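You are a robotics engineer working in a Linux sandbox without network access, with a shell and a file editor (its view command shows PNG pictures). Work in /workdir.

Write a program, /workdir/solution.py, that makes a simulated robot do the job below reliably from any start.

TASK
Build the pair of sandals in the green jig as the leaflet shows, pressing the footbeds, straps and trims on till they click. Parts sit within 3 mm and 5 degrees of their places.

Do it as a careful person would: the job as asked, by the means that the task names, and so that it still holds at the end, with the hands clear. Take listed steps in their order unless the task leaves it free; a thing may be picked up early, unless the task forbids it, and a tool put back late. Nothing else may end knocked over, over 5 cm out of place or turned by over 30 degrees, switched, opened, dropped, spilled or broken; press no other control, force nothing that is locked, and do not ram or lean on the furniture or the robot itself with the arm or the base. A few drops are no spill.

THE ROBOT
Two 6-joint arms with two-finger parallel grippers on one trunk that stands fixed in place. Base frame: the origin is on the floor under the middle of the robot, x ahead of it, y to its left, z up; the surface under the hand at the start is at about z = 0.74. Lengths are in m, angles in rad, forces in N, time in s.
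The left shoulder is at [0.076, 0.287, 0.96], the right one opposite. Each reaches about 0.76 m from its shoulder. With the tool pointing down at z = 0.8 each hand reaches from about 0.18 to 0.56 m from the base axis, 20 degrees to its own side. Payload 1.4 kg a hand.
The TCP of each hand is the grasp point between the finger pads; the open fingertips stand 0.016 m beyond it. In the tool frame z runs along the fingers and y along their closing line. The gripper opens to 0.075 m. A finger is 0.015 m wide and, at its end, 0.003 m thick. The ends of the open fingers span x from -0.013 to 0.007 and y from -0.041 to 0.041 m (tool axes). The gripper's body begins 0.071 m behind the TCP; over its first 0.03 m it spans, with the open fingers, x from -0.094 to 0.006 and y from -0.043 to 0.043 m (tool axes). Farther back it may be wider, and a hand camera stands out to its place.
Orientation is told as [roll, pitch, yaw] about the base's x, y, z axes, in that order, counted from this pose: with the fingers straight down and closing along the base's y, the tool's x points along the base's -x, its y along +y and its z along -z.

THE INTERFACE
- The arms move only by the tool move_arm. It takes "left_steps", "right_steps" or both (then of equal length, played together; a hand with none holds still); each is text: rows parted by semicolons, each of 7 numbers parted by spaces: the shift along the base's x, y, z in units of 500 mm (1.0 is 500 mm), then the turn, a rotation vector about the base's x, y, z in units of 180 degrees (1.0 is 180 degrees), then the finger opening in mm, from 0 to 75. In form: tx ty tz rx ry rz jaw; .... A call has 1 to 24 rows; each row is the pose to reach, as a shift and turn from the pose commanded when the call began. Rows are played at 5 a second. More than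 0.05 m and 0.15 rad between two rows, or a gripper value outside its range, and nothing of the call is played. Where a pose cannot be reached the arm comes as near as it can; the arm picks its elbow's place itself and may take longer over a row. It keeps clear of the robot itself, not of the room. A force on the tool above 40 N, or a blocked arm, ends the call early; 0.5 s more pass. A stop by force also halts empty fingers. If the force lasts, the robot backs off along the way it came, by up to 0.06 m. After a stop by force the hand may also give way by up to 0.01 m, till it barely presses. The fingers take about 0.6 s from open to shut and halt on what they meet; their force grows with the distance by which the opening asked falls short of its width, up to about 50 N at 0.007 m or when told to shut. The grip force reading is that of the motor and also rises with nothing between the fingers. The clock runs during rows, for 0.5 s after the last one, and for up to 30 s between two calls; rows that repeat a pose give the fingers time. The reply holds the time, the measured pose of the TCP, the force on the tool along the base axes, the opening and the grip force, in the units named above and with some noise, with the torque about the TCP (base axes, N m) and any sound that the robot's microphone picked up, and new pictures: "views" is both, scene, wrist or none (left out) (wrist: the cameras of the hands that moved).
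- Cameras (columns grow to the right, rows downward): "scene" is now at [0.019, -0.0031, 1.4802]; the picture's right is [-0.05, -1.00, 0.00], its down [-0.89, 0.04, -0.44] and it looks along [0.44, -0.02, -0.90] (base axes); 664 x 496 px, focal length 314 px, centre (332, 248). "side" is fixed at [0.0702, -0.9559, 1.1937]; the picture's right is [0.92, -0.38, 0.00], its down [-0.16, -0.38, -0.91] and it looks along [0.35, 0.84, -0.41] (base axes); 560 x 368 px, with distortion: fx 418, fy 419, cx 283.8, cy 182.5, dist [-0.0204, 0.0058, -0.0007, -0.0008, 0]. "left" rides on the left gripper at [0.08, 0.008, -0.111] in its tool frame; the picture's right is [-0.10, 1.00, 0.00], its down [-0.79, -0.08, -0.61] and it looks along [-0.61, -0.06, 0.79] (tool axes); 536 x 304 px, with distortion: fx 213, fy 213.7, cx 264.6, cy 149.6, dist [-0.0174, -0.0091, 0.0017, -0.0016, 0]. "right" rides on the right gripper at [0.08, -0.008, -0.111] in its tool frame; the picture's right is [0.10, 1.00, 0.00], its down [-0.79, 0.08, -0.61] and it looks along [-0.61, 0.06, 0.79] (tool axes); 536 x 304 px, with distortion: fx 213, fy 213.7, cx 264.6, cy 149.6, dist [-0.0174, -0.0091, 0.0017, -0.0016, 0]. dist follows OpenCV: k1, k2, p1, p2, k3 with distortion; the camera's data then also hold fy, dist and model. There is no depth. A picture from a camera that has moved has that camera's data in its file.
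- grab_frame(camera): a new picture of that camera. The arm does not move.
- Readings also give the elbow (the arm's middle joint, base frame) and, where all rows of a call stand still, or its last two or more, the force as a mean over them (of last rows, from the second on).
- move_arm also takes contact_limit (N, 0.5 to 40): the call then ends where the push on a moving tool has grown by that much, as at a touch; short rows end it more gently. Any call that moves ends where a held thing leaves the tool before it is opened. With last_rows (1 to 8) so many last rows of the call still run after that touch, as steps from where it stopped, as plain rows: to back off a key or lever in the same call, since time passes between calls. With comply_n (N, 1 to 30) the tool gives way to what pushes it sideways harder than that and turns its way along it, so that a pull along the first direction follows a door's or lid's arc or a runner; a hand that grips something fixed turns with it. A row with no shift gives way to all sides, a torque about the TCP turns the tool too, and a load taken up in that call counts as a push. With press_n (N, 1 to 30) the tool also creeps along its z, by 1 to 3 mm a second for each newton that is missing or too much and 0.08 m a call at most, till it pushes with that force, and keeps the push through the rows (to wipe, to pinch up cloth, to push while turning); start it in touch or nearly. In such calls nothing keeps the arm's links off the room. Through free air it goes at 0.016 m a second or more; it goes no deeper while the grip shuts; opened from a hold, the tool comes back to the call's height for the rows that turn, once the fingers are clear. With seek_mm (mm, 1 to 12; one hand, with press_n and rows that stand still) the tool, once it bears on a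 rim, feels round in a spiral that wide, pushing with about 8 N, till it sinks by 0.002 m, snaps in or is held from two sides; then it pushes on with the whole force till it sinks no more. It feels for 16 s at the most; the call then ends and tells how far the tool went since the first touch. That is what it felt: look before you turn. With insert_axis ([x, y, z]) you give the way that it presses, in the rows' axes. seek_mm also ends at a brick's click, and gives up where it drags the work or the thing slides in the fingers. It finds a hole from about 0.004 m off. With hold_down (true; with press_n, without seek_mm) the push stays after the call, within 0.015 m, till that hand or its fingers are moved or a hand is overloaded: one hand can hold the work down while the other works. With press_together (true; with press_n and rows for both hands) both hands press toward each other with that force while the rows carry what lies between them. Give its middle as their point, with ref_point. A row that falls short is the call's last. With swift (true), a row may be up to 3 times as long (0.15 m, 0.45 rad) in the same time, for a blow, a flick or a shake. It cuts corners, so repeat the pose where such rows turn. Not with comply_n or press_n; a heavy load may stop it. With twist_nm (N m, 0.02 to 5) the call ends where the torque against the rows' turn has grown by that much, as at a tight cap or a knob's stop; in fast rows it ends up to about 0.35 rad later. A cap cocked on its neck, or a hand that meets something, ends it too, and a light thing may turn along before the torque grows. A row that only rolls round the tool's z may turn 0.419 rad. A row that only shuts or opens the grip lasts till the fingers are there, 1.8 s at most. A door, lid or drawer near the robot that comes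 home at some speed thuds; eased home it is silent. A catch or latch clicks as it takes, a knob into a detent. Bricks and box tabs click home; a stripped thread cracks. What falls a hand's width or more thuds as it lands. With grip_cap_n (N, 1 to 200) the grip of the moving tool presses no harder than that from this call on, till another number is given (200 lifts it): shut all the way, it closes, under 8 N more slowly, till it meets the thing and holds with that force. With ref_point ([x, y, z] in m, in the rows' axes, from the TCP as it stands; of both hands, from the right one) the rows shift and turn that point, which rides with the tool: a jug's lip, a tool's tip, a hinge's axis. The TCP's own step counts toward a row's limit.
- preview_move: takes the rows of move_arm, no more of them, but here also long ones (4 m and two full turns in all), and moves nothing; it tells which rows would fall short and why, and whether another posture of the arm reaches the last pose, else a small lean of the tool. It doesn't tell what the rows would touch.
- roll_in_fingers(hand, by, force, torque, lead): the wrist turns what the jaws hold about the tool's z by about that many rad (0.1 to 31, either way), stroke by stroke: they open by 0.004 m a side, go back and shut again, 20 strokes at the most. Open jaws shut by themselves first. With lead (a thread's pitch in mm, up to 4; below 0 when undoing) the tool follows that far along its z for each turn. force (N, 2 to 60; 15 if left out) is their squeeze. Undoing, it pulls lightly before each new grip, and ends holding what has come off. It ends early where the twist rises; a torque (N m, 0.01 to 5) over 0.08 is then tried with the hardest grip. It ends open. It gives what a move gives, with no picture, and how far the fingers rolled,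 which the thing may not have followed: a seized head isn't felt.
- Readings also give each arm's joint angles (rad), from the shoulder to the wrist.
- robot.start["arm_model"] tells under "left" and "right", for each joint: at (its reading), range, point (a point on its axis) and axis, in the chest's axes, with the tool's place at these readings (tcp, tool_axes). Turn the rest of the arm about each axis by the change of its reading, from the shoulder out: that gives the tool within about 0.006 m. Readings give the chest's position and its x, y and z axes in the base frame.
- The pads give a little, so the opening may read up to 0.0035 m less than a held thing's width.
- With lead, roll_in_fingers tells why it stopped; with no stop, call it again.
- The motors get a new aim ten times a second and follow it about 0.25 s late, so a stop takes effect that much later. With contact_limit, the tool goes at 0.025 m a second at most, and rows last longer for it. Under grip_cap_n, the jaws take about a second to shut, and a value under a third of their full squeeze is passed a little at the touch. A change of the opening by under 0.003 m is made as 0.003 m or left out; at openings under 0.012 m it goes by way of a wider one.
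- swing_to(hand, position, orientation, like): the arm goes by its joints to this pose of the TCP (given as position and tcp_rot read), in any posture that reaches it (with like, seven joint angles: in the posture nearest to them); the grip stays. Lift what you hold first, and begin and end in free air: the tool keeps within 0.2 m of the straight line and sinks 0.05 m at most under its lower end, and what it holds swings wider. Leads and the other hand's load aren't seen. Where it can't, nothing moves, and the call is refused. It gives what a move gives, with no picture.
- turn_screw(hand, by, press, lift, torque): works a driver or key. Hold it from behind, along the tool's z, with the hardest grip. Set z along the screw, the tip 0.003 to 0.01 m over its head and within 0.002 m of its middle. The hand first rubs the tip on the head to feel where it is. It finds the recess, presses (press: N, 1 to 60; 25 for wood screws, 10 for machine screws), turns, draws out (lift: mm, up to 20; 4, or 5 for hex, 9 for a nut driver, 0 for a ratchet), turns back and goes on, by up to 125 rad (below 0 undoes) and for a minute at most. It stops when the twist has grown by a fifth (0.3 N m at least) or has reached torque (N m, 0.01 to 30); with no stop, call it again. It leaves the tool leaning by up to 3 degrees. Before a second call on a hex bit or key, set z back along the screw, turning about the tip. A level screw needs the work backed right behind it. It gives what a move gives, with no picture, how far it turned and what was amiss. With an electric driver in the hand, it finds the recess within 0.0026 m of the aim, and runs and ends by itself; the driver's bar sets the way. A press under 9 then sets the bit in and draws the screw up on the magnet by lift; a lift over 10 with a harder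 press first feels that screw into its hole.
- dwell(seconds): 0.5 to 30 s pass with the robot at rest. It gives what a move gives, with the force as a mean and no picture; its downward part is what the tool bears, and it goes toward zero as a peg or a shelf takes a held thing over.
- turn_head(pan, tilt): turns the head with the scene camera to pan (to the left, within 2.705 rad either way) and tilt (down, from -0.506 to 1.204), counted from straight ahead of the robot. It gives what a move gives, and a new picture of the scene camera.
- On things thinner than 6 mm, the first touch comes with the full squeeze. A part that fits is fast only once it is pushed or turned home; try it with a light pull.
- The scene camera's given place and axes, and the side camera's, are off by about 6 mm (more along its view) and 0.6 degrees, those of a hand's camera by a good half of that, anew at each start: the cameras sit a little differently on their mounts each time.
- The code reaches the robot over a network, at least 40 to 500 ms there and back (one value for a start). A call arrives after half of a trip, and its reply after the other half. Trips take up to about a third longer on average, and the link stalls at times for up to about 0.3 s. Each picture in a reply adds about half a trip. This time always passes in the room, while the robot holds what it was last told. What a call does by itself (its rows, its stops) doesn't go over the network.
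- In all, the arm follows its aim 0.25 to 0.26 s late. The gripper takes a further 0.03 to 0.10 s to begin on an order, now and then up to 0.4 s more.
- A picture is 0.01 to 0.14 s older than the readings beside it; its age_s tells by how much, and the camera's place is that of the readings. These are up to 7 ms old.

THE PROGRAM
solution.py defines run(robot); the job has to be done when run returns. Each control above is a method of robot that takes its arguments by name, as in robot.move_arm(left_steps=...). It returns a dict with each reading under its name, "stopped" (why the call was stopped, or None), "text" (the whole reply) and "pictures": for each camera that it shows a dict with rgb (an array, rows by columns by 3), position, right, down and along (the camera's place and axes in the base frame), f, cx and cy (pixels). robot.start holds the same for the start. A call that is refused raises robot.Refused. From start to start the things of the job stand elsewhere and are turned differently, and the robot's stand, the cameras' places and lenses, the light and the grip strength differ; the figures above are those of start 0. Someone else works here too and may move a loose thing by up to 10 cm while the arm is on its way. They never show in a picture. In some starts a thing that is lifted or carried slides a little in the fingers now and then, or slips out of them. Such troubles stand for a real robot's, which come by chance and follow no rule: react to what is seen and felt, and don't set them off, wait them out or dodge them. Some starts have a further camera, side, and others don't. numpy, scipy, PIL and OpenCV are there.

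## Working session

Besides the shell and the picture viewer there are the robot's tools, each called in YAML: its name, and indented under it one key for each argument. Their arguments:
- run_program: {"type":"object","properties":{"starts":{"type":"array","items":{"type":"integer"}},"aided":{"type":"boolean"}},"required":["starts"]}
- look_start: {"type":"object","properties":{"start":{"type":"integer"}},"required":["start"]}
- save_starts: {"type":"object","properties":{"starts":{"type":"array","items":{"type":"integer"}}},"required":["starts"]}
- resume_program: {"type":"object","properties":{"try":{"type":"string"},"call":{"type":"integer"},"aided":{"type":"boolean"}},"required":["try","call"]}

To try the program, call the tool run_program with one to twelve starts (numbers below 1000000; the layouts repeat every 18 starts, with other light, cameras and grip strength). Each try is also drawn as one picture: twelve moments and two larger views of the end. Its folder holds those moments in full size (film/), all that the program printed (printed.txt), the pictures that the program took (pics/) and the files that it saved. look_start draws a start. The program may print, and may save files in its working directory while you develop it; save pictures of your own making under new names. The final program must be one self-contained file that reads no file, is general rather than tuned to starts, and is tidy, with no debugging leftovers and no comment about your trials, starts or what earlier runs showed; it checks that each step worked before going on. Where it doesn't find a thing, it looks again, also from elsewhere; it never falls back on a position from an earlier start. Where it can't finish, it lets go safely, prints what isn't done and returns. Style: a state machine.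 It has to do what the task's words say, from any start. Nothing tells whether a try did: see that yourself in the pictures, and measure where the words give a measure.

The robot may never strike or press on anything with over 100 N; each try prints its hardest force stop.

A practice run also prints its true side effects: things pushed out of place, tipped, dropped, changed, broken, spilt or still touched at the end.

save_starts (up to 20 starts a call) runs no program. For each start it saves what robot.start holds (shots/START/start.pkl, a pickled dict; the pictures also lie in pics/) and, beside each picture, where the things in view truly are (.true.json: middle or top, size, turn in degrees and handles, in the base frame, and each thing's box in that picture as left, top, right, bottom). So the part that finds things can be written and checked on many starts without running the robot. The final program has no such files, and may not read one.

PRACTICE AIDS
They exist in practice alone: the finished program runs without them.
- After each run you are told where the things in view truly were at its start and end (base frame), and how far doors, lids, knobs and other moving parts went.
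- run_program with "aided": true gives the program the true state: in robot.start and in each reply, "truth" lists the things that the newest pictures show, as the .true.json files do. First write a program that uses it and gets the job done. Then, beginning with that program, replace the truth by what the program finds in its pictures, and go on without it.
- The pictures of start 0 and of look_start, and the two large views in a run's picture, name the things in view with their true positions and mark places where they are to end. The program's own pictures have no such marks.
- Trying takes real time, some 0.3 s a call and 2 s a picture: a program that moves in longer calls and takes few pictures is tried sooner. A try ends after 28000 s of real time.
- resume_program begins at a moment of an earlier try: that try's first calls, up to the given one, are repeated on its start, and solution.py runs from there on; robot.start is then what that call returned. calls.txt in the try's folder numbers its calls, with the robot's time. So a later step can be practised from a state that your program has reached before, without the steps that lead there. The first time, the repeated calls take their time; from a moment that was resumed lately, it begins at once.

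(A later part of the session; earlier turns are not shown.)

```bash
cd /workdir && cat src/j_world.py
```

```text
# ---------------------------------------------------------------- what is known of the bench

STOCK = {(kind, side): 1 for kind in SOLE_HEIGHTS for side in SIDES} | {(kind, 1): 2 for kind in (*STRAPS, *TRIMS)}
CLEAR = dict.fromkeys(KINDS, 0.5) | dict.fromkeys(TRIMS, 0.35)


class Hold:
    """A part in a hand, with its pose in the tool's frame as it was taken and as it was last seen."""

    def __init__(self, arm, part, grasp, relative):
        self.arm, self.kind, self.shape, self.grasp = arm, part.kind, part.shape, grasp
        self.taken = self.relative = relative
        self.slid, self.misses = False, []

    @property
    def pose(self):
        return self.arm.tool @ self.relative

    @property
    def body(self):
        return self.shape, self.pose

    @property
    def sight(self):
        """The direction from the part to the hand's camera, in the part's frame."""
        way = (invert(self.taken) @ self.arm.mount)[:3, 3]
        return way / norm(way)

    @property
    def firm(self):
        return max(self.grasp.width - 8 * MM, 0.6 * MM) < self.arm.opening < self.grasp.width + 6 * MM

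    @property
    def spent(self):
        """Whether the part had better be set down and taken anew."""
        return len(self.misses) >= 6 or self.slid and self.kind in TRIMS

    def best_aim(self):
        """Where the part most likely goes in, given where it has not; its distance from the camera is least sure."""
        points = np.moveaxis(np.mgrid[-24:25, -24:25], 0, -1) * 0.25 * MM
        unsure = self.sight[:2] * (2.5 if self.kind in TRIMS else 1.6) * MM
        doubt = (0.8 * MM) ** 2 * np.eye(2) + np.outer(unsure, unsure)
        chance = np.exp(-(points @ np.linalg.inv(doubt) * points).sum(-1) / 2)
        for miss in self.misses:
            chance *= 1 - 0.85 * np.exp(-(norm(points - miss) / (1.3 * MM)) ** 4)
        return points.reshape(-1, 2)[ndimage.gaussian_filter(chance, 3).argmax()]

    def find(self, picture, others=()):
        """Finds the part between the fingers; a trim is too small to show its distance and its tilt."""
        bodies, others, frame = [(self.shape, SAME)], self.arm.fingers + list(others), self.arm.tool @ self.taken
        doubt = wide = reframe(invert(self.taken)) @ spread((2, 0.7, 2), (1.5, 4, 2))
        if self.kind in TRIMS:
            doubt = spread(1.5, 0.3)
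            doubt[:3] -= 0.9 * np.outer(self.sight, self.sight) @ doubt[:3]
        found = fit([picture], bodies, frame, doubt, others, shaded=True)
        if found.support < 0.65:
            other = hunt(picture, bodies, frame, 3 * wide, 0.7, others, 12, shaded=True)
            if other.support > found.support + 0.15:
                found, self.taken, self.slid = other, invert(self.arm.tool) @ other.pose, True
        if found.support > CLEAR[self.kind]:
            self.relative = invert(self.arm.tool) @ found.pose
        return found.support > CLEAR[self.kind]


class Workplace:
    """The jig, the parts that lie loose, and those that are built in."""

    def __init__(self, arms, picture, jig):
        self.calibration = Calibration(list(arms.values()), jig)
        self.loose, self.built = [], {side: [] for side in SIDES}
        self.outsoles = {side: shift(y=side * SANDAL_SPACING * MM) for side in SIDES}
        self.map_bench(picture)

    def map_bench(self, picture):
        self.bench = Bench(picture)
        self.bench.explain(JIG, self.jig)

    @property
    def jig(self):
        return self.calibration.jig

    def place_of(self, kind, side):
        return self.jig @ self.outsoles[side] @ seat(kind)

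    def sandal(self, side, kinds=None):
        """The parts of a sandal, in the frame of its outsole."""
        return [(shape_of(kind, side), seat(kind)) for kind in kinds or self.built[side]]

    def work(self, frame=SAME, kinds=None, sides=SIDES):
        """The jig with what is built on it."""
        return [(JIG, frame)] + [(shape, frame @ self.outsoles[side] @ placement)
                                 for side in sides for shape, placement in self.sandal(side, kinds)]

    def terrain(self, without=(), kinds=None):
        loose = [part.body for part in self.loose if part not in without]
        return Terrain(self.bench.ground, self.work(self.jig, kinds) + loose)

    def on_jig(self, part):
        return (abs(apply(invert(self.jig), part.centre)[:2]) < (0.135, 0.125)).all()

    def forget(self, part):
        self.loose = [other for other in self.loose if other is not part]

    def due(self, kind, side):
        """How many such parts are still to be built in."""
        return sum(kind not in self.built[one] for one in ([side] if kind in SOLE_HEIGHTS else SIDES))

    def sides_for(self, part):
        """The sandals that a part may go to; of two like parts, the one more to the left goes to the left."""
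        sides = [side for side in ([part.side] if part.kind in SOLE_HEIGHTS else SIDES) if part.kind not in self.built[side]]
        twins = [other for other in self.loose if other.identity == part.identity and other is not part]
        return [1 if part.centre[1] > twins[0].centre[1] else -1] if twins and len(sides) == 2 else sides

    def missing(self):
        return [identity for identity in STOCK
                if sum(part.identity == identity for part in self.loose) < self.due(*identity)]

    def review(self, picture, part):
        """A known part as a picture shows it: found again, gone (None), or unchanged where it can't tell."""
        eye = picture.pose[:3, 3]
        nearer = [other.body for other in self.loose if norm(other.centre - eye) < norm(part.centre - eye)]
        view = picture.without(nearer if self.on_jig(part) else nearer + self.work(self.jig)[1:])
        shown = view.shows(part.points).mean()
        if shown < 0.4 or view.grain(part.centre) > max(1.1 * part.grain, 1.3 * MM):
            return part
        if self.on_jig(part):
            found = hunt(view, [(part.shape, SAME)], part.pose, spread(2, 3), 0.6, self.work(self.jig), 6)
            return Part(*part.identity, found.pose, 1, view.grain(part.centre)) if found.support > 0.4 else part
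        again = examine(view, part, 5)
        if again.score > -0.06 or again.support > 0.7:
            return again
        return part if again.score > -0.15 or again.support > 0.55 or shown < 0.8 else None

    def observe(self, picture, centres, wanted=None):
        """Checks the known loose parts, looks for others around these points, and returns those that it saw."""
        before, due = self.loose, [identity for identity in STOCK if self.due(*identity)]
        known = list(filter(None, [self.review(picture, part) for part in before]))
        found = [part for part in find_parts(picture, wanted or due, centres) if not self.on_jig(part)]
        unsure = [part for part in known if part in before
                  and any(part.identity == new.identity and part.overlaps(new) and new.grain < 1.3 * part.grain for new in found)]
        merged = distinct([part for part in found + known if part not in unsure])
        self.loose = [part for identity in due
                      for part in [part for part in merged if part.identity == identity][:self.due(*identity)]]
        for part in self.loose:
            self.bench.explain(*part.body)
        return [part for part in self.loose if part not in before]

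    def locate(self, arm, picture, others=()):
        """Sets a hand's pose right by how its camera sees the jig; returns whether it did."""
        calibration, arm.local = self.calibration, SAME
        picture.pose = arm.tool @ arm.mount
        before = arm.fingers + [(shape, arm.tool @ relative) for shape, relative in others]
        if sum(sighting[0] is arm for sighting in calibration.sightings) < 2:
            found = hunt(picture, self.work(), self.jig, calibration.doubt(arm) * 1.5, 0.7, before)
        else:
            found = fit([picture], self.work(), self.jig, calibration.doubt(arm) * 3, before, count=700)
        if found.support < 0.5 or found.length < 100:
            return False
        seen = invert(arm.tool) @ found.pose
        calibration.add(arm, picture, found)
        arm.local = self.jig @ invert(seen) @ invert(arm.tool)
        picture.pose = arm.tool @ arm.mount
        return True

    def find_sandal(self, picture, side, others):
        """Follows the little play that a sandal has between the jig's pins."""
        found = fit([picture], self.sandal(side), self.jig @ self.outsoles[side], spread((1.2, 0.6, 0.01), (0.01, 0.01, 0.4)),
                    self.work(self.jig, sides=[-side]) + others, count=500)
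        if found.support > 0.5:
            self.outsoles[side] = invert(self.jig) @ found.pose


class Pilot:
    """Takes the hands through free space."""

    def __init__(self, rig):
        self.rig, self.terrain, self.hold = rig, Terrain(np.full(Terrain.SIZE, TABLE, np.float32), []), None
        self.random = np.random.default_rng(0)
        self.parked = set()

    def shortfall(self, arm, postures):
        """By how much each posture lacks a wide berth."""
        balls, lacks = arm.balls(postures), [0.015 - berth(arm.side, postures, arm.jaw or arm.opening)]
        other = self.rig.arms[-arm.side]
        near = other.balls(other.joints)
        if self.hold:
            load = carry(self.hold.relative, skin(self.hold.shape, 20 * MM))
            if self.hold.arm is arm:
                load = carry(arm.base @ chain(arm.side, postures + arm.errors[0])[0], load)
                balls = np.concatenate([balls, load], -2)
                lacks.append(0.015 - stand_gap(load, 0.06))
            else:
                near = np.vstack([near, carry(other.tool, load)])
        if other.side in self.parked:
            near = near[:10]
        return np.maximum(np.max([*lacks, 0.025 - gaps(balls, near), -self.terrain.clearance(balls, 0.014, 0.025)], 0), 0)

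    def best_path(self, arm, paths):
        paths = np.array(paths)
        paths[:, 1:-1] = np.clip(paths[:, 1:-1], np.maximum(LOWEST + 0.05, (-9, -9, STRAIGHT_ELBOW + 0.45, -9, -9, -9)),
                                 HIGHEST - 0.05)
        costs = []
        for path in paths:
            lengths = norm(np.diff(path, axis=0) * (1, 1, 1, 0.5, 0.5, 0.3))
            postures = np.vstack([np.linspace(a, b, int(length / 0.04) + 2) for a, b, length in zip(path, path[1:], lengths)])
            lack = self.shortfall(arm, postures)
            costs.append((lengths.sum() + 100 * lack.max() + 10 * lack.sum(), lack.max() - max(lack[0], lack[-1])))
        best = np.argmin(np.array(costs)[:, 0])
        return paths[best], costs[best][1]

    def travel(self, arm, tool):
        arm.local = SAME
        ends, goal = np.array([arm.tool, tool]), arm.joints_for(tool)
        paths = []
        for rise, least in itertools.product((0, 0.03, 0.07, 0.12, 0.18), (0, 0.25)):
            raised = ends.copy()
            raised[:, 0, 3] = np.where(abs(ends[:, 1, 3]) < STAND[1, 1], np.maximum(ends[:, 0, 3], least), ends[:, 0, 3])
            raised[:, 2, 3] = np.maximum(ends[:, 2, 3], ends[:, 2, 3].min() + rise)
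            first, last = map(arm.joints_for, raised)
            paths.append(np.array([arm.joints, first, (first + last) / 2, last, goal]))
        path, lack = self.best_path(arm, paths)
        for width in (0.4, 0.25, 0.15):
            if lack > 2 * MM:
                detours = self.random.normal(size=(40, 5, 6)) * width * np.array([0, 0.25, 1, 0.25, 0])[:, None]
                path, lack = self.best_path(arm, [path, *paths, *(path + detours)])
        self.parked.discard(arm.side)
        self.rig.sweep(arm, [arm.aim_for(posture) for posture in path[1:]])
        self.rig.arrive(arm)

    def park(self, arm):
        if arm.side not in self.parked:
            self.travel(arm, PARKED[arm.side])
            self.parked.add(arm.side)

    def outlooks(self, arm, points, spare, count=1500):
        """Free poses of a hand over the bench, and which of the points its camera has close in view from each."""
        low, high = (-1.2, 0.18, 0.86, -1.8, -0.45, -0.35), (1.2, 0.5, 1.05, 1.8, 0.8, 0.35)
        tools = np.array([shift(*LINKS[0, :2] * (1, arm.side)) @ turn(z=azimuth) @ shift(radius, 0, height) @ turn(z=yaw)
                          @ turn(roll, -tilt) @ DOWNWARD
                          for azimuth, radius, height, yaw, tilt, roll in self.random.uniform(low, high, (count, 6))])
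        tools = tools[Space(self.rig.arms, self.terrain).cost(arm, tools, WIDEST, spare=spare) < 2.5]
        view, shown = copy.copy(arm.view), []
        for tool in tools:
            view.pose = tool @ arm.mount
            shown.append(view.shows(points, 12) & (norm(points - view.pose[:3, 3]) < 0.36))
        return tools, np.array(shown).reshape(len(tools), len(points))
```

```bash
cd /workdir && cat src/h_space.py src/i_plan.py
```

```text
# ---------------------------------------------------------------- free space

# The robot keeps these balls of its fingers and hands (x, y, z, radius) out of the box around its stand.
FINGER_GUARDS = np.array([(1.5, 10, 0, 5), (1, 11, -28, 8), (-84, 24, -70, 7)])
HAND_GUARDS = np.array([(72, 0, -133, 16), (-16, 31, -61, 25), (-16, -31, -61, 25), (-68, 40, -72, 17),
                        (-68, -40, -72, 17), (-29, 0, -145, 30)])
STAND = np.array([(-0.3, -0.43, 0.807), (0.172, 0.43, 0.872)])
PARKED = {side: shift(0.12, 0.6 * side, 1.0) @ turn(z=1.3 * side) @ DOWNWARD for side in SIDES}


def row_of(start, end, radius, count):
    return np.c_[np.linspace(start, end, count), np.full(count, radius)]


def hand_balls(opening):
    """The hand as balls (x, y, z, radius) in the tool's frame, for one or many openings."""
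    finger = np.vstack([row_of((-3.4, 1.5, 14.3), (4.2, 1.5, 14.3), 1.5, 3), row_of((-8, 2, 8), (3.7, 2, 8), 2, 3),
                        row_of((-13, 2.6, 2), (3, 2.6, 2), 2.6, 3), row_of((-19, 3.2, -6), (3, 3.2, -6), 3, 3),
                        row_of((-27, 5, -15), (2, 5, -15), 4, 4), row_of((-34, 7.5, -26), (0, 7.5, -26), 6, 4),
                        row_of((-44, 10, -40), (-2, 10, -40), 8, 4), row_of((-83, 12, -60), (-4, 12, -58), 10, 6)])
    rest = np.vstack([*(row_of((-76, y, -86), (-12, y, -86), 22, 3) for y in (-26, 0, 26)),
                      row_of((-44, 0, -120), (-44, 0, -210), 38, 3), row_of((5, 0, -123), (55, 0, -123), 14, 3),
                      (87, 0, -121, 25)])
    return opened(finger, rest, opening)


def opened(finger, rest, opening):
    balls = np.vstack([finger, finger * (1, -1, 1, 1), rest]) * MM
    travel = np.outer(np.repeat((0.5, -0.5, 0), (len(finger), len(finger), len(rest))), (0, 1, 0, 0))
    return balls + np.multiply.outer(opening, travel)


def carry(poses, balls):
    """Balls moved by each of many poses."""
    centres = balls[..., :3] @ np.swapaxes(poses[..., :3, :3], -1, -2) + poses[..., None, :3, 3]
    return np.concatenate([centres, np.broadcast_to(balls[..., 3:], (*centres.shape[:-1], 1))], -1)


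def link_balls(side, joints):
    """The upper arm, the forearm and the wrist's motors as balls."""
    _, places, axes = chain(side, joints)
    centres = np.concatenate([np.linspace(places[..., 0, :], places[..., 2, :], 5, axis=-2),
                              np.linspace(places[..., 2, :], places[..., 3, :], 5, axis=-2)[..., 1:, :],
                              places[..., 4:5, :] + 0.045 * axes[..., 4:5, :]], -2)
    return np.concatenate([centres, np.full((*centres.shape[:-1], 1), 0.045)], -1)


def gaps(first, second):
    """The least gap between two sets of balls; either may hold many sets."""
    a, b = first[..., :3], second[..., :3]
    squares = (a * a).sum(-1)[..., None] + (b * b).sum(-1)[..., None, :] - 2 * a @ np.swapaxes(b, -1, -2)
    return (np.sqrt(np.maximum(squares, 0)) - first[..., 3:] - second[..., None, :, 3]).min((-1, -2))


def stand_gap(balls, rim=0.0):
    beyond = np.maximum(STAND[0] - balls[..., :3], balls[..., :3] - STAND[1] - (0, 0, rim))
    return (norm(np.maximum(beyond, 0)) - balls[..., 3]).min(-1)


def berth(side, joints, opening):
    """How clear the hand is of the robot's stand, and its camera of the shoulder."""
    tools, places, _ = chain(side, joints)
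    balls = carry(tools, opened(FINGER_GUARDS, HAND_GUARDS, opening))
    shoulder = 0.8 * places[..., 0, :] + 0.2 * places[..., 2, :]
    return np.minimum(stand_gap(balls), norm(balls[..., 2 * len(FINGER_GUARDS), :3] - shoulder) - 0.088)


@functools.cache
def skin(shape, pitch):
    """Points all over a shape, about `pitch` apart, as balls of no size."""
    random, corners = np.random.default_rng(0), shape.points[shape.faces]
    areas = norm(np.cross(corners[:, 1] - corners[:, 0], corners[:, 2] - corners[:, 0]))
    faces = random.choice(len(areas), int(4 * areas.sum() / pitch ** 2) + 100, p=areas / areas.sum())
    points = np.vstack([shape.points, np.einsum("nk,nkc->nc", random.dirichlet((1, 1, 1), len(faces)), corners[faces])])
    return np.pad(points[np.unique(np.floor(points / pitch), axis=0, return_index=True)[1]], ((0, 0), (0, 1)))


class Terrain:
    """The height of all that stands on the bench, widened by several margins."""

    PITCH, CORNER, SIZE = 2.5 * MM, np.array([0.0, -0.9]), (360, 720)
    MARGINS = np.array([1, 2, 3, 4, 6, 8, 11, 15, 20, 26, 33])

    def __init__(self, ground, bodies):
        heights = ground.copy()
        for shape, placement in bodies:
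            corners = apply(placement, shape.points)[shape.faces]
            cells = np.rint((corners[..., :2] - self.CORNER) / self.PITCH * 16).astype(np.int32)[..., ::-1].copy()
            tops = corners[..., 2].max(1)
            layer = np.zeros_like(heights)
            for face in np.argsort(tops):
                cv2.fillConvexPoly(layer, cells[face], tops[face], cv2.LINE_8, 4)
            heights = np.maximum(heights, layer)
        levels = []
        for step in range(1, self.MARGINS[-1] + 1):
            heights = cv2.dilate(heights, cv2.getStructuringElement(cv2.MORPH_CROSS if step % 2 else 0, (3, 3)))
            if step in self.MARGINS:
                levels.append(heights)
        self.levels = np.array(levels)

    @classmethod
    def cells(cls, points):
        index = np.rint((points[..., :2] - cls.CORNER) / cls.PITCH).astype(int)
        return tuple(np.moveaxis(np.clip(index, 0, np.subtract(cls.SIZE, 1)), -1, 0))

    @classmethod
    def grid(cls):
        cells = np.stack(np.indices(cls.SIZE), -1) * cls.PITCH + cls.CORNER
        return np.dstack([cells, np.full(cls.SIZE, TABLE)])

    def clearance(self, balls, beside, below):
        """How far each set of balls may sink before one comes within these margins of something."""
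        wanted = (balls[..., 3] + beside) / self.PITCH - 0.5
        level = np.minimum(np.searchsorted(self.MARGINS, wanted), len(self.MARGINS) - 1)
        return (balls[..., 2] - balls[..., 3] - below - self.levels[(level, *self.cells(balls))]).min(-1)


class Bench:
    """Where the bench is bare, and how tall the strange things on it may be, from the head's picture."""

    LEAN = 15 * DEG

    def __init__(self, picture):
        self.picture = picture
        colours = logarithm(blur(picture.rgb, 1.5) + 8)
        grid = Terrain.grid()
        pixels = np.clip(np.rint(picture.project(grid)), 0, picture.size - 1).astype(int)
        middle = colours[pixels[120:280, 160:560, 1], pixels[120:280, 160:560, 0]].reshape(-1, 3)
        self.colour = np.median(middle, 0)
        change = colours - self.colour
        bare = (norm(change[..., 1:]) < 0.25) & (abs(change[..., 0] + 0.1) < 0.4)
        bare = ndimage.binary_opening(bare, iterations=3)
        labels = ndimage.label(bare)[0]
        self.strange = (labels != np.bincount(labels[bare]).argmax()).astype(np.uint8)
        outline = cv2.convexHull(np.argwhere(self.strange[pixels[..., 1], pixels[..., 0]] == 0)[:, ::-1].astype(np.int32))
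        self.area = cv2.fillConvexPoly(np.zeros(Terrain.SIZE, np.uint8), outline, 1)
        self.inner = cv2.erode(self.area, np.ones((13, 13), np.uint8))
        self.heights = None

    def explain(self, shape, placement):
        """Takes a known thing out of the strange ones."""
        hull = cv2.convexHull(np.rint(self.picture.project(apply(placement, shape.points))).astype(np.int32))
        cv2.fillConvexPoly(self.strange, hull, 0)
        cv2.polylines(self.strange, [hull], True, 0, 15)
        self.heights = None

    @property
    def ground(self):
        """A strange thing is taken to be as tall as its outline allows, and to lean back like a leaflet."""
        if self.heights is None:
            strange = ndimage.binary_opening(self.strange, iterations=3)
            self.heights = np.full(Terrain.SIZE, TABLE, np.float32)
            cells = np.nonzero(self.inner)
            points = Terrain.grid()[cells]
            for height in TABLE + np.arange(1, 27) * 0.01:
                u, v = np.clip(np.rint(self.picture.project(points)), 0, self.picture.size - 1).astype(int).T
                cells, points = tuple(index[strange[v, u]] for index in cells), points[strange[v, u]]
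                self.heights[cells] = points[:, 2] = height
            slope = (Terrain.grid()[..., 0] / np.tan(self.LEAN)).astype(np.float32)
            self.heights = np.minimum.accumulate(self.heights - slope) + slope
        return self.heights


def find_jig(picture):
    """The jig's pose from the green in the head's picture, or None."""
    grid = Terrain.grid()[80:300:2, 240:480:2] + (0, 0, PLATE * MM)
    red, green, blue = np.moveaxis(picture.sample(picture.project(grid)), -1, 0)
    greenish = ((green > 1.02 * red) & (green > 0.95 * blue) & (green > 50)).astype(np.float32)
    column, row = cv2.minMaxLoc(cv2.blur(greenish, (54, 50), borderType=cv2.BORDER_CONSTANT))[3]
    found = hunt(picture, [(JIG, np.eye(4))], shift(*grid[row, column]), spread((10, 10, 0.01), (0.01, 0.01, 3)), 0.7)
    return shift(*found.pose[:2, 3], TABLE + PLATE * MM) @ turn(z=heading(found.pose)) if found.support > 0.5 else None


# ---------------------------------------------------------------- grasps and routes

class Grasp(NamedTuple):
    """A tool pose in a part's frame, and what speaks against it in general and for fitting the part."""
    tool: np.ndarray
    width: float
    opening: float
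    cost: float = 0.0
    fitting_cost: float = 0.0

    @property
    def loosened(self):
        return min(self.opening, self.width + 0.014)


def from_above(x, y, tip_height, yaw, tilt):
    """A tool pose with the pads over a point (mm) and the fingertips' lowest edge at a height."""
    tool = turn(z=yaw) @ turn(y=-tilt) @ DOWNWARD @ shift(z=-12.5 * MM)
    lowest = apply(tool, [(x * MM, 0, FINGER[0, 0] * MM) for x in FINGER[0, 3:]])[:, 2].min()
    return shift(x * MM, y * MM, tip_height * MM - lowest) @ tool


TILTS = np.radians([-22, -10, 0, 10, 20, 29, 37, 44])


def peg_grasps():
    """The rubber outsole is taken by its front peg, so that it keeps its shape."""
    for yaw, tilt in itertools.product(np.radians(range(0, 360, 20)), TILTS):
        yield Grasp(from_above(*PEGS[0], 14, yaw, tilt), 7.6 * MM, 28 * MM)


def sole_grasps(kind, side):
    for (x, y, yaw, cost), end, tilt, opening in itertools.product(
            ((-24, 4, 3, 0), (-63, 1.8, 4, 1.5)), (0, 180), TILTS, (75, 66)):
        tool = from_above(x, side * y, 6 if kind == "cork" else 1, (side * yaw + end) * DEG, tilt)
        yield Grasp(tool, 56 * MM, opening * MM, cost + (75 - opening) / 9)


def strap_grasps(kind):
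    """Across both legs, of which only those from above can fit the strap, and pinches on the arch's wall."""
    _, band, _, wide, shoulder, crown = STRAPS[kind]
    width = (2 * wide + WALL) * MM
    for tilt in range(-135, 136, 9):
        if -30 < tilt < 50:
            yield Grasp(from_above(0, 0, max(shoulder - 7, 12.5), 0, tilt * DEG), width, WIDEST)
        else:
            tool = shift(z=max(shoulder, 19) * MM) @ turn(y=-tilt * DEG) @ DOWNWARD @ shift(2 * MM, 0, -9 * MM)
            yield Grasp(tool, width, WIDEST, 0, np.inf)
    for angle, end, tilt in itertools.product(np.radians([45, 90, 135]), (0, np.pi), (-15, 0, 15, 30, 42)):
        y = np.cos(angle) * (wide - 7.6) + np.sign(np.round(np.cos(angle), 3)) * 7.6
        z = shoulder + np.sin(angle) * (crown - shoulder)
        normal = np.arctan2(np.sin(angle) * (wide - 7.6), np.cos(angle) * (crown - shoulder))
        tool = turn(y=-np.pi / 2) @ from_above(z, y, band / 2 - 8, normal + end, tilt * DEG)
        yield Grasp(tool, WALL * MM, 17 * MM, 0.6 * abs(np.cos(angle)), np.inf)


def trim_grasps(kind):
    """Only the buckle's flat sides tell how it is turned, so it is not fitted in a grasp across its corners."""
    sides = {"flower": [(30, 26.5, 0)], "dome": [(0, 15.6, 0)],
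             "buckle": [(0, 33, 0), (90, 29, 0), (40, 38, np.inf), (-40, 38, np.inf)]}[kind]
    for (yaw, width, cost), tilt in itertools.product(sides, (-45 * DEG, -38 * DEG, -30 * DEG, *TILTS)):
        yield Grasp(from_above(0, 0, 1.5, yaw * DEG, tilt), width * MM, (width + 16) * MM, min(cost, 2), cost)


@functools.cache
def grasps_of(kind, side):
    grasps = (peg_grasps() if kind == "outsole" else sole_grasps(kind, side) if kind in SOLE_HEIGHTS
              else strap_grasps(kind) if kind in STRAPS else trim_grasps(kind))
    body = skin(shape_of(kind, side), 2.5 * MM)
    return [grasp._replace(tool=symmetry @ grasp.tool) for grasp in grasps
            if gaps(carry(grasp.tool, hand_balls(grasp.opening)), body) > 1.5 * MM for symmetry in symmetries(kind)]


def touches_of(kind, side):
    """The nearly shut fingertips on the middle of a part's top; on a strap they straddle its post."""
    top = shape_of(kind, side).points[:, 2].max() / MM - (POST if kind in STRAPS else 0)
    return [Grasp(from_above(0, 0, top, yaw, tilt), 0, (9 if kind in STRAPS else 5) * MM)
            for yaw, tilt in itertools.product(np.radians(range(0, 360, 20)), (*TILTS, 50 * DEG))]


def ramp(value, good, bad):
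    """0 up to a good value, 1 at a bad one, and without bound beyond it."""
    share = np.maximum((value - good) / (bad - good), 0)
    return np.where(share > 1, np.inf, share ** 2)


class Space:
    """Rates hand poses by how well an arm reaches them and how freely the hand stands there."""

    HOVER = 0.05
    DEPTHS = FINGER[0, 0] * MM - hand_balls(0)[:, 2]

    def __init__(self, arms, terrain, taboos=()):
        self.arms, self.terrain, self.taboos = arms, terrain, taboos

    def takings(self, placements, grasps):
        """The cost of each hand's each grasp, for one or many poses of a part."""
        tools, _, openings, costs, _ = map(np.array, zip(*grasps))
        return costs + [self.cost(self.arms[side], placements[..., None, :, :] @ tools, openings) for side in SIDES]

    def cost(self, arm, tools, openings, steepest=52 * DEG, airborne=False, spare=0.0):
        """A hand comes to a pose from above, or along its fingers if the pose is airborne."""
        shape = tools.shape[:-2]
        tools, openings = tools.reshape(-1, 4, 4), np.broadcast_to(openings, shape).ravel()
        costs = 1.5 * ramp(np.arccos(np.clip(-tools[:, 2, 2], -1, 1)), 0, steepest)
        for back, weight in ((0, 2), (self.HOVER, 1)):
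            left = np.isfinite(costs)
            poses = tools[left] @ shift(z=-back) if airborne else shift(z=back) @ tools[left]
            joints = arm.rough_joints(poses)
            extra = weight * ramp(leeway(joints), 0.15, 0.02)
            extra += ramp(-arm.side * joints[:, 0], *(0.7, 0.95) if airborne else (1.1, 1.45))
            within = np.isfinite(extra)
            extra[within] += 2 * ramp(berth(arm.side, joints[within], openings[left][within]) - spare, 0.022, 0.003)
            costs[left] += extra
        left = np.flatnonzero(np.isfinite(costs))
        for chosen in np.array_split(left, len(left) // 5000 + 1):
            balls, margin = carry(tools[chosen], hand_balls(openings[chosen])), 0.05 * self.DEPTHS + spare
            tight = self.terrain.clearance(balls, margin + 2 * MM, margin - 1 * MM)
            margin = margin + 0.07 * self.DEPTHS
            loose = self.terrain.clearance(balls, margin + 6 * MM, margin - 2 * MM)
            costs[chosen] += np.where(tight < 0, np.inf, np.clip(-loose / (6 * MM), 0, 1.5))
        for side, tool in self.taboos:
            if side == arm.side:
                costs += 3 * np.exp(-(((tools - tool) / (0.3, 0.3, 0.3, 0.025)) ** 2).sum((1, 2)))
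        return costs.reshape(shape)


class Pick(NamedTuple):
    """How to get at a part; with a slide, it is only dragged that far along x and y."""
    arm: Arm
    grasp: Grasp
    slide: complex = 0


class Step(NamedTuple):
    """What to do next with a held part: fit it, rest it on the bench, or pass it to the other hand's grasp."""
    action: str
    pose: np.ndarray
    grasp: Grasp = None


class Planner:
    """The cheapest way of a part to its place, by value iteration over holds, rests and handovers."""

    REST, PASS = 6.0, 7.0

    def __init__(self, space, bench, part, goal, grasps):
        self.arms, self.space, self.bench, self.part, self.grasps = space.arms, space, bench, part, grasps
        self.tools, _, self.openings, self.costs, fitting_costs = map(np.array, zip(*grasps))
        self.goals = goal @ symmetries(part.kind)
        self.fits = {side: self.fitting(arm) + fitting_costs for side, arm in self.arms.items()}
        self.values = {side: fits.min(0) for side, fits in self.fits.items()}
        self.choices = {side: [self.fits[side]] for side in SIDES}

    def fitting(self, arm):
        """Also counts how far the soft wrist would give under the push."""
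        tools = self.goals[:, None] @ self.tools
        costs = self.space.cost(arm, tools, [grasp.loosened for grasp in self.grasps], 55 * DEG)
        _, places, axes = chain(arm.side, arm.rough_joints(tools))
        levers = norm(np.cross(axes[..., 3:, :], tools[..., None, :3, 3] - places[..., 3:, :])[..., 2])
        return costs + (levers / (0.2 if self.part.kind in ("outsole", "cork") else 0.09)) ** 2

    def cheapest(self, totals, grasps):
        hand, grasp = np.unravel_index(totals.argmin(), totals.shape)
        return Pick(self.arms[SIDES[hand]], grasps[grasp]) if np.isfinite(totals.min()) else None

    def best_pick(self):
        """The first hand and grasp of the best way from where the part lies; None where there is no way."""
        takings = self.space.takings(self.part.pose, self.grasps)
        if (takings + [self.values[side] for side in SIDES]).min() > self.REST:
            self.add_detours()
        return self.cheapest(takings + [self.values[side] for side in SIDES], self.grasps)

    def early_pick(self, present):
        """The same for a part that is taken in the present space, and only moved to a better spot."""
        takings = present.takings(self.part.pose, self.grasps)
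        if np.isfinite(takings).any():
            self.add_detours()
            takings += [self.choices[side][1].min(0, initial=np.inf) for side in SIDES]
        return self.cheapest(takings, self.grasps)

    def best_push(self):
        return self.cheapest(np.array([self.fits[side][0] for side in SIDES]), self.grasps)

    def best_drag(self):
        """A hand, its touch and a slide along the bench after which the part can be taken."""
        self.add_detours()
        start, touches = self.part.pose, touches_of(self.part.kind, self.part.side)
        slides = np.array([shift(*end) for length in (0.06, 0.1) for end in circle(length, corners=16)])
        ends = slides @ start
        onward = (self.space.takings(ends, self.grasps) + [self.values[side][None] for side in SIDES]).min((0, 2))
        for share in (0.3, 0.6, 1):
            onward[~self.bare(start + share * (ends - start), 4 * MM)] = np.inf
        totals = self.space.takings(start, touches)[:, None] + self.space.takings(ends, touches) + 2 * onward[:, None]
        best = totals.min((0, 2)).argmin()
        pick = self.cheapest(totals[:, best], touches)
        return pick and pick._replace(slide=complex(*slides[best, :2, 3]))

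    def next_step(self, side, only_rest=False):
        """What to do with the part that this hand holds in the last of the grasps; None where there is no way."""
        if only_rest or self.values[side][-1] > self.REST:
            self.add_detours()
        options = [choice[:, -1] for choice in self.choices[side]]
        action = 1 if only_rest else np.argmin([option.min(initial=np.inf) for option in options])
        if not np.isfinite(options[action]).any():
            return None
        place = options[action].argmin()
        if action < 2:
            return Step("rest", self.spots[place]) if action else Step("fit", self.goals[place])
        taker = (self.in_air[-side][place] + self.costs + self.values[-side] + self.pairs[-1]).argmin()
        return Step("pass", self.air[place], self.grasps[taker])

    def last_resort(self, arm, placement):
        """A tool pose that has the held part, tilted as it is, just over a bare spot."""
        hand = carry(placement @ self.tools[-1], hand_balls(self.openings[-1]))
        lowest = min(self.footprints(placement)[:, 2].min(), (hand[:, 2] - hand[:, 3] - 0.05 * Space.DEPTHS).min())
        way = shift(*-placement[:2, 3], 1 * MM - lowest) @ placement
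        tools = self.free_spots([way], 0.025) @ self.tools[-1]
        costs = self.space.cost(arm, tools, self.openings[-1], 120 * DEG) + 3 * norm(tools[:, :3, 3] - arm.tool[:3, 3])
        return tools[costs.argmin()] if np.isfinite(costs).any() else None

    def add_detours(self):
        if len(self.choices[1]) > 1:
            return
        self.spots, self.air = self.free_spots([stance for stance, _ in stances(self.part.kind)]), self.meeting_poses()
        resting = {side: self.space.cost(arm, self.spots[:, None] @ self.tools, self.openings)
                   for side, arm in self.arms.items()}
        self.in_air = {side: self.space.cost(arm, self.air[:, None] @ self.tools, self.openings, 95 * DEG, True, 0.02)
                       for side, arm in self.arms.items()}
        self.pairs = self.pair_costs()
        crowding = 1.5 * (self.space.terrain.clearance(self.footprints(self.spots), 0.02, -3 * MM) < 0)
        for _ in range(3):
            onward = np.min([(resting[side] + self.costs + self.values[side]).min(1) for side in SIDES], 0) + crowding
            for side in SIDES:
                taking = self.in_air[-side] + self.costs + self.values[-side]
                passed = np.full(taking.shape, np.inf)
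                for taker in np.flatnonzero(np.isfinite(taking).any(0)):
                    rows = np.isfinite(taking[:, taker])
                    passed[rows] = np.minimum(passed[rows], taking[rows, taker, None] + self.pairs[:, taker])
                self.choices[side] = [self.fits[side], self.REST + resting[side] + onward[:, None],
                                      self.PASS + self.in_air[side] + passed]
            self.values = {side: np.vstack(self.choices[side]).min(0) for side in SIDES}

    def footprints(self, placements):
        return carry(placements, skin(self.part.shape, 14 * MM))

    def bare(self, placements, margin):
        """Whether the part would lie on the bench there, clear of all else."""
        balls = self.footprints(placements)
        return (self.space.terrain.clearance(balls, margin, -3 * MM) > 0) & self.bench.inner[Terrain.cells(balls)].all(1)

    def free_spots(self, ways, margin=9 * MM, count=700):
        """Poses in which the part may be set down in one of these ways."""
        random = np.random.default_rng(0)
        spots = np.tile(np.eye(4), (12000, 1, 1))
        spots[:, :3, :3] = Rotation.from_euler("z", random.uniform(0, 2 * np.pi, len(spots))).as_matrix()
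        spots[:, :3, 3] = random.uniform((0.2, -0.55, TABLE), (0.62, 0.55, TABLE), (len(spots), 3))
        spots = spots @ np.array(ways)[random.integers(len(ways), size=len(spots))]
        return spots[self.bare(spots, margin)][:count]

    def meeting_poses(self, count=2500):
        """Poses in the air at which the part may change hands."""
        if self.part.kind not in (*STRAPS, "cork", "footbed"):
            return np.zeros((0, 4, 4))
        random = np.random.default_rng(0)
        poses = np.tile(np.eye(4), (count, 1, 1))
        poses[:, :3, :3] = Rotation.random(count, rng=random).as_matrix()
        poses[:, :3, 3] = random.uniform((0.28, -0.15, 0.84), (0.48, 0.15, 0.96), (count, 3))
        return poses[self.space.terrain.clearance(self.footprints(poses), 0.02, 0.03) > 0]

    def pair_costs(self):
        """For each giving grasp (rows) and taking grasp, by the gap between the two hands."""
        costs = np.full((len(self.tools),) * 2, np.inf)
        if len(self.air):
            takers = carry(self.tools, hand_balls(self.openings))
            for row, giver in enumerate(carry(self.tools, hand_balls(self.openings))):
                costs[row] = 3 * ramp(gaps(giver, takers), 0.014, 0.005)
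        return costs
```

```bash
cd /workdir && cat src/e_vision.py; cat src/c_mesh.py | sed -n 1,111p
```

```text
# ---------------------------------------------------------------- fitting shapes to pictures

STEP = 0.5
TEMPLATE = np.arange(-3.25, 3.3, STEP)
CHANNELS = np.array([[1, 1, 1], [6, -6, 0], [0, 6, -6]]) / 3


class Picture:
    """One camera picture with its lens, its pose and the gripper parts that stand before it."""

    def __init__(self, data):
        self.rgb = np.asarray(data["rgb"], np.float32)
        self.size = np.array(self.rgb.shape[1::-1])
        self.focal = np.array([data["f"], data.get("fy", data["f"])], float)
        self.centre = np.array([data["cx"], data["cy"]], float)
        self.lens = np.array(data.get("dist", np.zeros(5)), float)
        axes = np.c_[data["right"], data["down"], data["along"]]
        self.pose = pose(Rotation.from_matrix(axes).as_matrix(), data["position"])
        self.blocked = np.zeros(self.rgb.shape[:2], np.uint8)

    def pixels(self, local):
        """Pixels of points told in the camera's frame."""
        x, y = np.moveaxis(np.clip(local[..., :2] / np.maximum(local[..., 2:], 1e-3), -1.7, 1.7), -1, 0)
        k1, k2, p1, p2, _ = self.lens
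        r = np.minimum(x * x + y * y, 2.8)
        gain = 1 + k1 * r + k2 * r * r
        return np.stack([x * gain + 2 * p1 * x * y + p2 * (r + 2 * x * x),
                         y * gain + p1 * (r + 2 * y * y) + 2 * p2 * x * y], -1) * self.focal + self.centre

    def project(self, points):
        return self.pixels(apply(invert(self.pose), points))

    def shows(self, points, margin=4):
        local = apply(invert(self.pose), points)
        return self.sees(self.pixels(local), margin) & (local[..., 2] > 0.03)

    def sees(self, pixels, margin=2):
        inside = ((pixels >= margin) & (pixels <= self.size - 1 - margin)).all(-1)
        u, v = np.moveaxis(np.clip(np.rint(pixels), 0, self.size - 1).astype(int), -1, 0)
        return inside & (self.blocked[v, u] == 0)

    def block(self, points, margin):
        """Leaves out what lies behind the convex hull of these points."""
        local = apply(invert(self.pose), points)
        if (local[:, 2] > 0.02).sum() > 2:
            hull = cv2.convexHull(np.rint(self.pixels(local[local[:, 2] > 0.02])).astype(np.int32))
            cv2.fillConvexPoly(self.blocked, hull, 1)
            cv2.polylines(self.blocked, [hull], True, 1, 2 * margin + 1)

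    def without(self, bodies):
        """A copy in which these bodies are left out."""
        other = copy.copy(self)
        other.blocked = self.blocked.copy()
        for shape, placement in bodies:
            other.block(apply(placement, shape.points), 3)
        return other

    def grain(self, point):
        """The size of a pixel at a point."""
        return apply(invert(self.pose), point)[..., 2] / self.focal[0]

    def sample(self, pixels):
        grid = pixels.reshape(len(pixels), -1, 2).astype(np.float32)
        values = cv2.remap(self.rgb, grid, None, cv2.INTER_LINEAR, borderMode=cv2.BORDER_REPLICATE)
        return values.reshape(*pixels.shape[:-1], 3)


def cast(camera, bodies, rays):
    """Inverse depth and expected colour along rays (x, y, 1) of a camera; the bench lies behind all."""
    corners, colours = [], []
    for shape, placement in bodies:
        corners.append(apply(invert(camera) @ placement, shape.points)[shape.faces])
        colours.append(shape.shades(placement, camera[:3, 3]))
    corners, colours = np.vstack(corners), np.vstack(colours)
    volume = np.linalg.det(corners)
    keep = (volume < -1e-14) & (corners[..., 2].max(1) > 0.01)
    corners, colours, volume = corners[keep], colours[keep], volume[keep]
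    flat = corners[..., :2] / np.maximum(corners[..., 2:], 1e-4)
    low, high = flat.min(1), flat.max(1)
    weights = np.cross(np.roll(corners, -1, 1), np.roll(corners, -2, 1)) / volume[:, None, None]
    nearness, seen = np.zeros(len(rays)), np.ones((len(rays), 3))
    cells = np.floor(rays[:, :2] / 0.15) @ (1000, 1)
    for cell in np.unique(cells):
        chosen = np.flatnonzero(cells == cell)
        bundle = rays[chosen]
        near = np.flatnonzero(((high >= bundle[:, :2].min(0)) & (low <= bundle[:, :2].max(0))).all(1))
        if len(near):
            a, b, c = (bundle @ weights[near, k].T for k in range(3))
            hits = np.where((a >= 0) & (b >= 0) & (c >= 0), a + b + c, 0)
            nearness[chosen] = hits.max(1)
            seen[chosen] = np.where(nearness[chosen, None] > 0, colours[near[hits.argmax(1)]], 1)
    return nearness, seen


class Contour:
    """Points on the visible edges of bodies, and how well the picture shows each edge beside its point.

    Where the light is unknown, as in a hand's shadow, any change of colour counts as an edge.
    """

    def __init__(self, picture, bodies, others=(), count=350, shaded=False):
        self.picture, self.shaded = picture, shaded
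        ends, index = self.edges(bodies)
        spans = norm(np.diff(picture.pixels(ends), axis=1)[:, 0])
        total = np.r_[0, np.cumsum(spans)]
        pitch = max(1.5, total[-1] / count)
        marks = np.arange(pitch / 2, total[-1], pitch)
        edge = np.searchsorted(total, marks) - 1
        share = (marks - total[edge]) / spans[edge]
        direction = ends[edge, 1] - ends[edge, 0]
        local = ends[edge, 0] + direction * share[:, None]
        pixels = picture.pixels(local)
        tangent = picture.pixels(local + direction * 0.01) - pixels
        tangent /= np.maximum(norm(tangent), 1e-9)[:, None]
        self.local, self.pixels, self.normal = local, pixels, tangent[:, ::-1] * (1, -1)
        self.source = np.c_[index[edge], share]
        self.pitch = pitch
        self.keep(picture.sees(pixels, 4) & (local[:, 2] > 0.03) & (norm(tangent) > 0.5))
        if len(self.local):
            self.expect([*bodies, *others])

    def edges(self, bodies):
        ends, index = [], []
        for number, (shape, placement) in enumerate(bodies):
            relative = invert(self.picture.pose) @ placement
            local = apply(relative, shape.points)
            facing = ((shape.normals @ relative[:3, :3].T) * local[shape.faces[:, 0]]).sum(1) < 0
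            first, second = facing[shape.edge_faces].T
            drawn = (first != second) | (shape.sharp & first)
            drawn &= local[shape.edges, 2].max(1) > 0.03
            ends.append(local[shape.edges[drawn]])
            index.append(np.c_[np.full(drawn.sum(), number), shape.edges[drawn]])
        return np.vstack(ends), np.vstack(index)

    def keep(self, chosen):
        for name in ("local", "pixels", "normal", "source"):
            setattr(self, name, getattr(self, name)[chosen])

    def expect(self, bodies):
        """Drops hidden points, and keeps the change of colour that is due across each of the others."""
        rays = self.local / self.local[:, 2:]
        nearness, _ = cast(self.picture.pose, bodies, rays)
        shown = nearness < 1 / (self.local[:, 2] - 1 * MM)
        self.keep(shown)
        self.worth = np.ones(shown.sum())
        if self.shaded:
            return
        across = np.c_[self.normal / self.picture.focal, np.zeros(shown.sum())]
        fans = rays[shown, None] + across[:, None] * TEMPLATE[:, None]
        colours = cast(self.picture.pose, bodies, fans.reshape(-1, 3))[1].reshape(fans.shape)
        slope = ndimage.gaussian_filter1d(colours, 1.0 / STEP, axis=1, order=1, mode="nearest")
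        slope /= colours.mean(1, keepdims=True) + 0.05
        weights = slope @ CHANNELS.T @ CHANNELS * np.exp(-TEMPLATE ** 2 / 10)[:, None]
        power = (weights * slope).sum((1, 2))
        strong = power > 0.003
        self.keep(strong)
        self.template = weights[strong] / power[strong, None, None]
        self.worth = power[strong] / (power[strong] + 0.015)

    def search(self, reach):
        """Rates each place across the edges, and finds the edge-like ones to a part of a pixel."""
        half = int(reach / STEP)
        self.places = np.arange(-half, half + 1) * STEP
        wide = np.arange(-half, half + len(TEMPLATE)) * STEP + TEMPLATE[0]
        line = self.pixels[:, None] + self.normal[:, None] * wide[:, None]
        tangent = self.normal[:, None, ::-1] * (1, -1)
        colours = sum(self.picture.sample(line + tangent * k) for k in (-1.2, 0, 1.2)) / 3
        slope = ndimage.gaussian_filter1d(colours, 0.5 / STEP, axis=1, order=1, mode="nearest")
        slope, light, clear = (np.lib.stride_tricks.sliding_window_view(values, len(TEMPLATE), axis=1)
                               for values in (slope, colours + 10, self.picture.sees(line)))
        light = light.mean(-1)
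        if self.shaded:
            response = 6 * slope @ np.exp(-TEMPLATE ** 2 / 0.3)
            before, match, after = (norm(np.roll(response, k, 1) / light @ CHANNELS.T) for k in (1, 0, -1))
        else:
            response = np.einsum("ntcs,nsc->ntc", slope, self.template)
            before, match, after = ((np.roll(response, k, 1) / light).sum(-1) for k in (1, 0, -1))
        self.open = clear[..., 3:-3].all(-1)
        peak = (match > before) & (match >= after) & (match > 0.2) & self.open
        peak[:, [0, -1]] = False
        self.found = self.places + STEP * np.clip((after - before) / (4 * match - 2 * before - 2 * after + 1e-9), -1, 1)
        self.rating = np.where(peak, np.clip(match / 0.6, 0, 1) * np.clip(3 / np.maximum(match, 1), self.shaded, 1), 0)

    def motion(self, frame):
        """How far each point moves across its edge for small motions of the frame, in pixels."""
        relative = invert(self.picture.pose) @ frame
        arms = apply(invert(relative), self.local)
        slope = np.stack([((self.picture.pixels(self.local + axis * 1e-5) - self.pixels) * self.normal).sum(1)
                          for axis in relative[:3, :3].T], 1) / 1e-5
        return np.c_[slope, np.cross(arms, slope)]


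@dataclass
class Estimate:
    """A pose, its uncertainty about its own axes, and the share of its edges that the picture bears out."""
    pose: np.ndarray
    doubt: np.ndarray
    support: float = 0.0
    length: float = 0.0


def settle(slopes, found, rating, worth, start, pull, widths):
    """Robust least squares from `start`: each point goes to the best edge near where it is due."""
    state, rows = start, np.arange(len(slopes))
    for width in widths:
        misses = found - (slopes @ state)[:, None]
        closeness = rating / (1 + (misses / width) ** 2) ** 2
        best = closeness.argmax(1)
        weights = worth * closeness[rows, best] / max(width, 0.6) ** 2
        information = slopes.T @ (slopes * weights[:, None]) + np.eye(len(state))
        state = np.linalg.solve(information, slopes.T @ (weights * found[rows, best]) + pull)
    agreement = (rating * np.exp(-(found - (slopes @ state)[:, None]) ** 2 / 1.3)).max(1)
    return state, information, agreement


def fit(pictures, bodies, frame, doubt, others=(), rounds=3, count=350, shaded=False):
    """The pose of a frame that carries `bodies`, from its edges in pictures and a prior guess."""
    state = np.zeros(doubt.shape[1])
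    information = np.eye(len(state))
    result = Estimate(frame, doubt)
    for attempt in range(rounds):
        placed = [(shape, result.pose @ placement) for shape, placement in bodies]
        contours = [Contour(picture, placed, others, count, shaded) for picture in pictures]
        contours = [contour for contour in contours if len(contour.local) > 5]
        if not contours:
            return Estimate(frame, doubt)
        slopes = np.vstack([contour.motion(result.pose) for contour in contours]) @ doubt
        reach = np.clip(2.5 * np.percentile(norm(slopes), 90) + 2, 4, 30) if attempt == 0 else 4
        for contour in contours:
            contour.search(reach)
        found, rating, worth, clear = (np.concatenate([getattr(contour, name) for contour in contours])
                                       for name in ("found", "rating", "worth", "open"))
        pitch = np.concatenate([np.full(len(contour.local), contour.pitch) for contour in contours])
        worth = worth * np.minimum(pitch, 5) / 5
        starts = best_guesses(slopes, rating, worth, reach) if reach > 4 else [np.zeros(len(state))]
        widths = (2, 1.5, 1, 1, 0.6, 0.6) if attempt == 0 else (1.2, 0.8, 0.6, 0.5, 0.5)
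        trials = [settle(slopes, found, rating, worth, start, -state, widths) for start in starts]
        step, information, agreement = max(
            trials, key=lambda trial: trial[2] @ worth - 0.25 * np.sum((state + trial[0]) ** 2))
        state = state + step
        judged = clear[:, clear.shape[1] // 2] * worth
        result = Estimate(frame @ from_vector(doubt @ state), doubt,
                          agreement @ judged / max(judged.sum(), 1e-9), judged.sum() * 5)
    result.doubt = doubt @ np.linalg.cholesky(np.linalg.inv(information))
    return result


def best_guesses(slopes, rating, worth, reach):
    """Starting points spread over the prior, chosen by how many edges they meet."""
    strengths, directions = np.linalg.svd(slopes / np.sqrt(len(slopes)), full_matrices=False)[1:]
    loose = directions[strengths > 0.7]
    guesses = np.random.default_rng(0).normal(size=(min(3000, 12 ** len(loose) + 20), len(loose))) * 1.2 @ loose
    guesses[0] = 0
    width = np.clip(reach / 8, 1.0, 3.0)
    soft = np.minimum(ndimage.gaussian_filter1d(rating, width / STEP, axis=1) * 2.5 * width / STEP, 1)
    soft = np.pad(soft - soft.mean(1, keepdims=True), ((0, 0), (1, 1)))
    columns = np.clip(np.rint(guesses @ slopes.T / STEP).astype(int) + soft.shape[1] // 2, 0, soft.shape[1] - 1)
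    scores = soft[np.arange(len(slopes)), columns] @ worth - 0.25 * (guesses ** 2).sum(1)
    chosen = [guesses[0]]
    for guess in guesses[np.argsort(-scores)[:60]]:
        if len(chosen) < 7 and all(np.std(slopes @ (guess - other)) > 1.5 for other in chosen):
            chosen.append(guess)
    return chosen


def hunt(picture, bodies, frame, doubt, enough, others=(), tries=40, shaded=False):
    """Fits from guesses all over a wide prior, till one of them is borne out."""
    guesses = np.random.default_rng(1).normal(size=(tries, doubt.shape[1]))
    guesses[0] = 0
    best = Estimate(frame, doubt)
    for guess in guesses:
        found = fit([picture], bodies, frame @ from_vector(doubt @ guess), doubt * 0.6, others, shaded=shaded)
        if found.support * found.length > best.support * best.length:
            best = found
        if best.support > enough:
            break
    return fit([picture], bodies, best.pose, doubt * 0.6, others, shaded=shaded) if best.support else best


# ---------------------------------------------------------------- surfaces

class Shape:
    """A triangle mesh with a colour for each face, made of lofts and flat marks."""

    def __init__(self, pieces, metal=None):
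        points, faces, colours = [], [], []
        for vertices, triangles, material in pieces:
            faces.append(np.array(triangles) + sum(map(len, points)))
            points.append(vertices)
            colours += [material] * len(triangles)
        self.points, self.faces = np.vstack(points), np.vstack(faces)
        self.colours = np.array([COLOURS[material] for material in colours])
        self.metal, self.shiny = metal, np.array(colours) == str(metal)
        corners = self.points[self.faces]
        normals = np.cross(corners[:, 1] - corners[:, 0], corners[:, 2] - corners[:, 0])
        self.normals = normals / np.maximum(norm(normals), 1e-15)[:, None]
        owners = {}
        for index, face in enumerate(self.faces.tolist()):
            for pair in zip(face, face[1:] + face[:1]):
                owners.setdefault(tuple(sorted(pair)), []).append(index)
        self.edges = np.array(list(owners))
        self.edge_faces = np.array([(found[0], found[-1]) for found in owners.values()])
        first, second = self.edge_faces.T
        self.sharp = (first == second) | ((self.normals[first] * self.normals[second]).sum(1) < 0.6)

    def shades(self, placement, eye):
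        """Each face's colour, lit from above, as a share of the bench's colour; a metal mirrors the room."""
        normals, sight = self.normals @ placement[:3, :3].T, placement[:3, 3] - eye
        rise, top, wall = normals[:, 2:], self.colours[:, 0], self.colours[:, 1]
        shades = np.where(rise > 0, wall + (top - wall) * rise, wall * (1 + 0.3 * rise))
        if self.metal:
            mirrored = (sight[2] - 2 * (normals @ sight) * normals[:, 2])[self.shiny] / norm(sight)
            shades[self.shiny] = np.transpose([np.interp(mirrored, MIRROR_RISES, row) for row in zip(*MIRRORS[self.metal])])
        return shades


def fan(ring):
    """Triangles that fill a simple polygon in the xy plane, by clipping its ears."""
    def area(a, b, c):
        return (b[0] - a[0]) * (c[1] - a[1]) - (b[1] - a[1]) * (c[0] - a[0])

    left = list(range(len(ring)))
    sense = np.sign(sum(area(ring[0], a, b) for a, b in zip(ring[1:], ring[2:])))
    triangles = []
    while len(left) > 3:
        for k in range(len(left)):
            ear = [left[k - 1], left[k], left[(k + 1) % len(left)]]
            a, b, c = ring[ear]
            if sense * area(a, b, c) > 0 and not any(
                    min(sense * area(*side, ring[i]) for side in ((a, b), (b, c), (c, a))) > 0
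                    for i in left if i not in ear):
                break
        triangles.append(ear)
        left.remove(ear[1])
    return np.array(triangles + [left])


def loft(rings, material, capped=True):
    """A solid through rings of equally many points, given in mm."""
    rings = np.array(rings, float) * MM
    count, size = rings.shape[:2]
    cap = fan(rings[0]) if size > 4 else np.array([[0, 1, 2], [0, 2, 3]])
    triangles = [*cap[:, ::-1], *(cap + (count - 1) * size)] if capped else []
    for ring, k in itertools.product(range(count - 1), range(size)):
        a, b = ring * size + k, ring * size + (k + 1) % size
        triangles += [(a, b, b + size), (a, b + size, a + size)]
    points, triangles = rings.reshape(-1, 3), np.array(triangles)
    inside_out = np.linalg.det(points[triangles]).sum() < 0
    return points, triangles[:, ::-1] if inside_out else triangles, material


def level(outline, height):
    return np.c_[outline, np.full(len(outline), height)]


def prism(outline, bottom, top, material):
    return loft([level(outline, bottom), level(outline, top)], material)


def mark(outline, height, material):
    """A flat patch that faces up, just over a surface."""
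    points = level(outline, height + 0.05) * MM
    triangles = fan(points)
    a, b, c = points[triangles[0]]
    return points, triangles if np.cross(b - a, c - a)[2] > 0 else triangles[:, ::-1], material


def circle(radius, centre=(0, 0), corners=12):
    angles = np.arange(corners) * 2 * np.pi / corners
    return np.c_[np.cos(angles), np.sin(angles)] * radius + centre


def rectangle(x0, x1, y0, y1):
    return np.array([(x0, y0), (x1, y0), (x1, y1), (x0, y1)], float)


def turned_solid(profile, centre, material, corners=12):
    """A solid of revolution from (radius, height) pairs."""
    return loft([level(circle(r, centre, corners), z) for r, z in profile], material)


def border(line, width, closed=False):
    """The line moved to its right by `width`, with mitred corners."""
    ends = (line[-1], line[0]) if closed else (2 * line[0] - line[1], 2 * line[-1] - line[-2])
    steps = np.diff(np.vstack([ends[0], line, ends[1]]), axis=0)
    normals = steps[:, ::-1] * (1, -1) / norm(steps)[:, None]
    mitres = (normals[1:] + normals[:-1]) / (1 + (normals[1:] * normals[:-1]).sum(1))[:, None]
    return line + mitres * np.reshape(width, (-1, 1))
```

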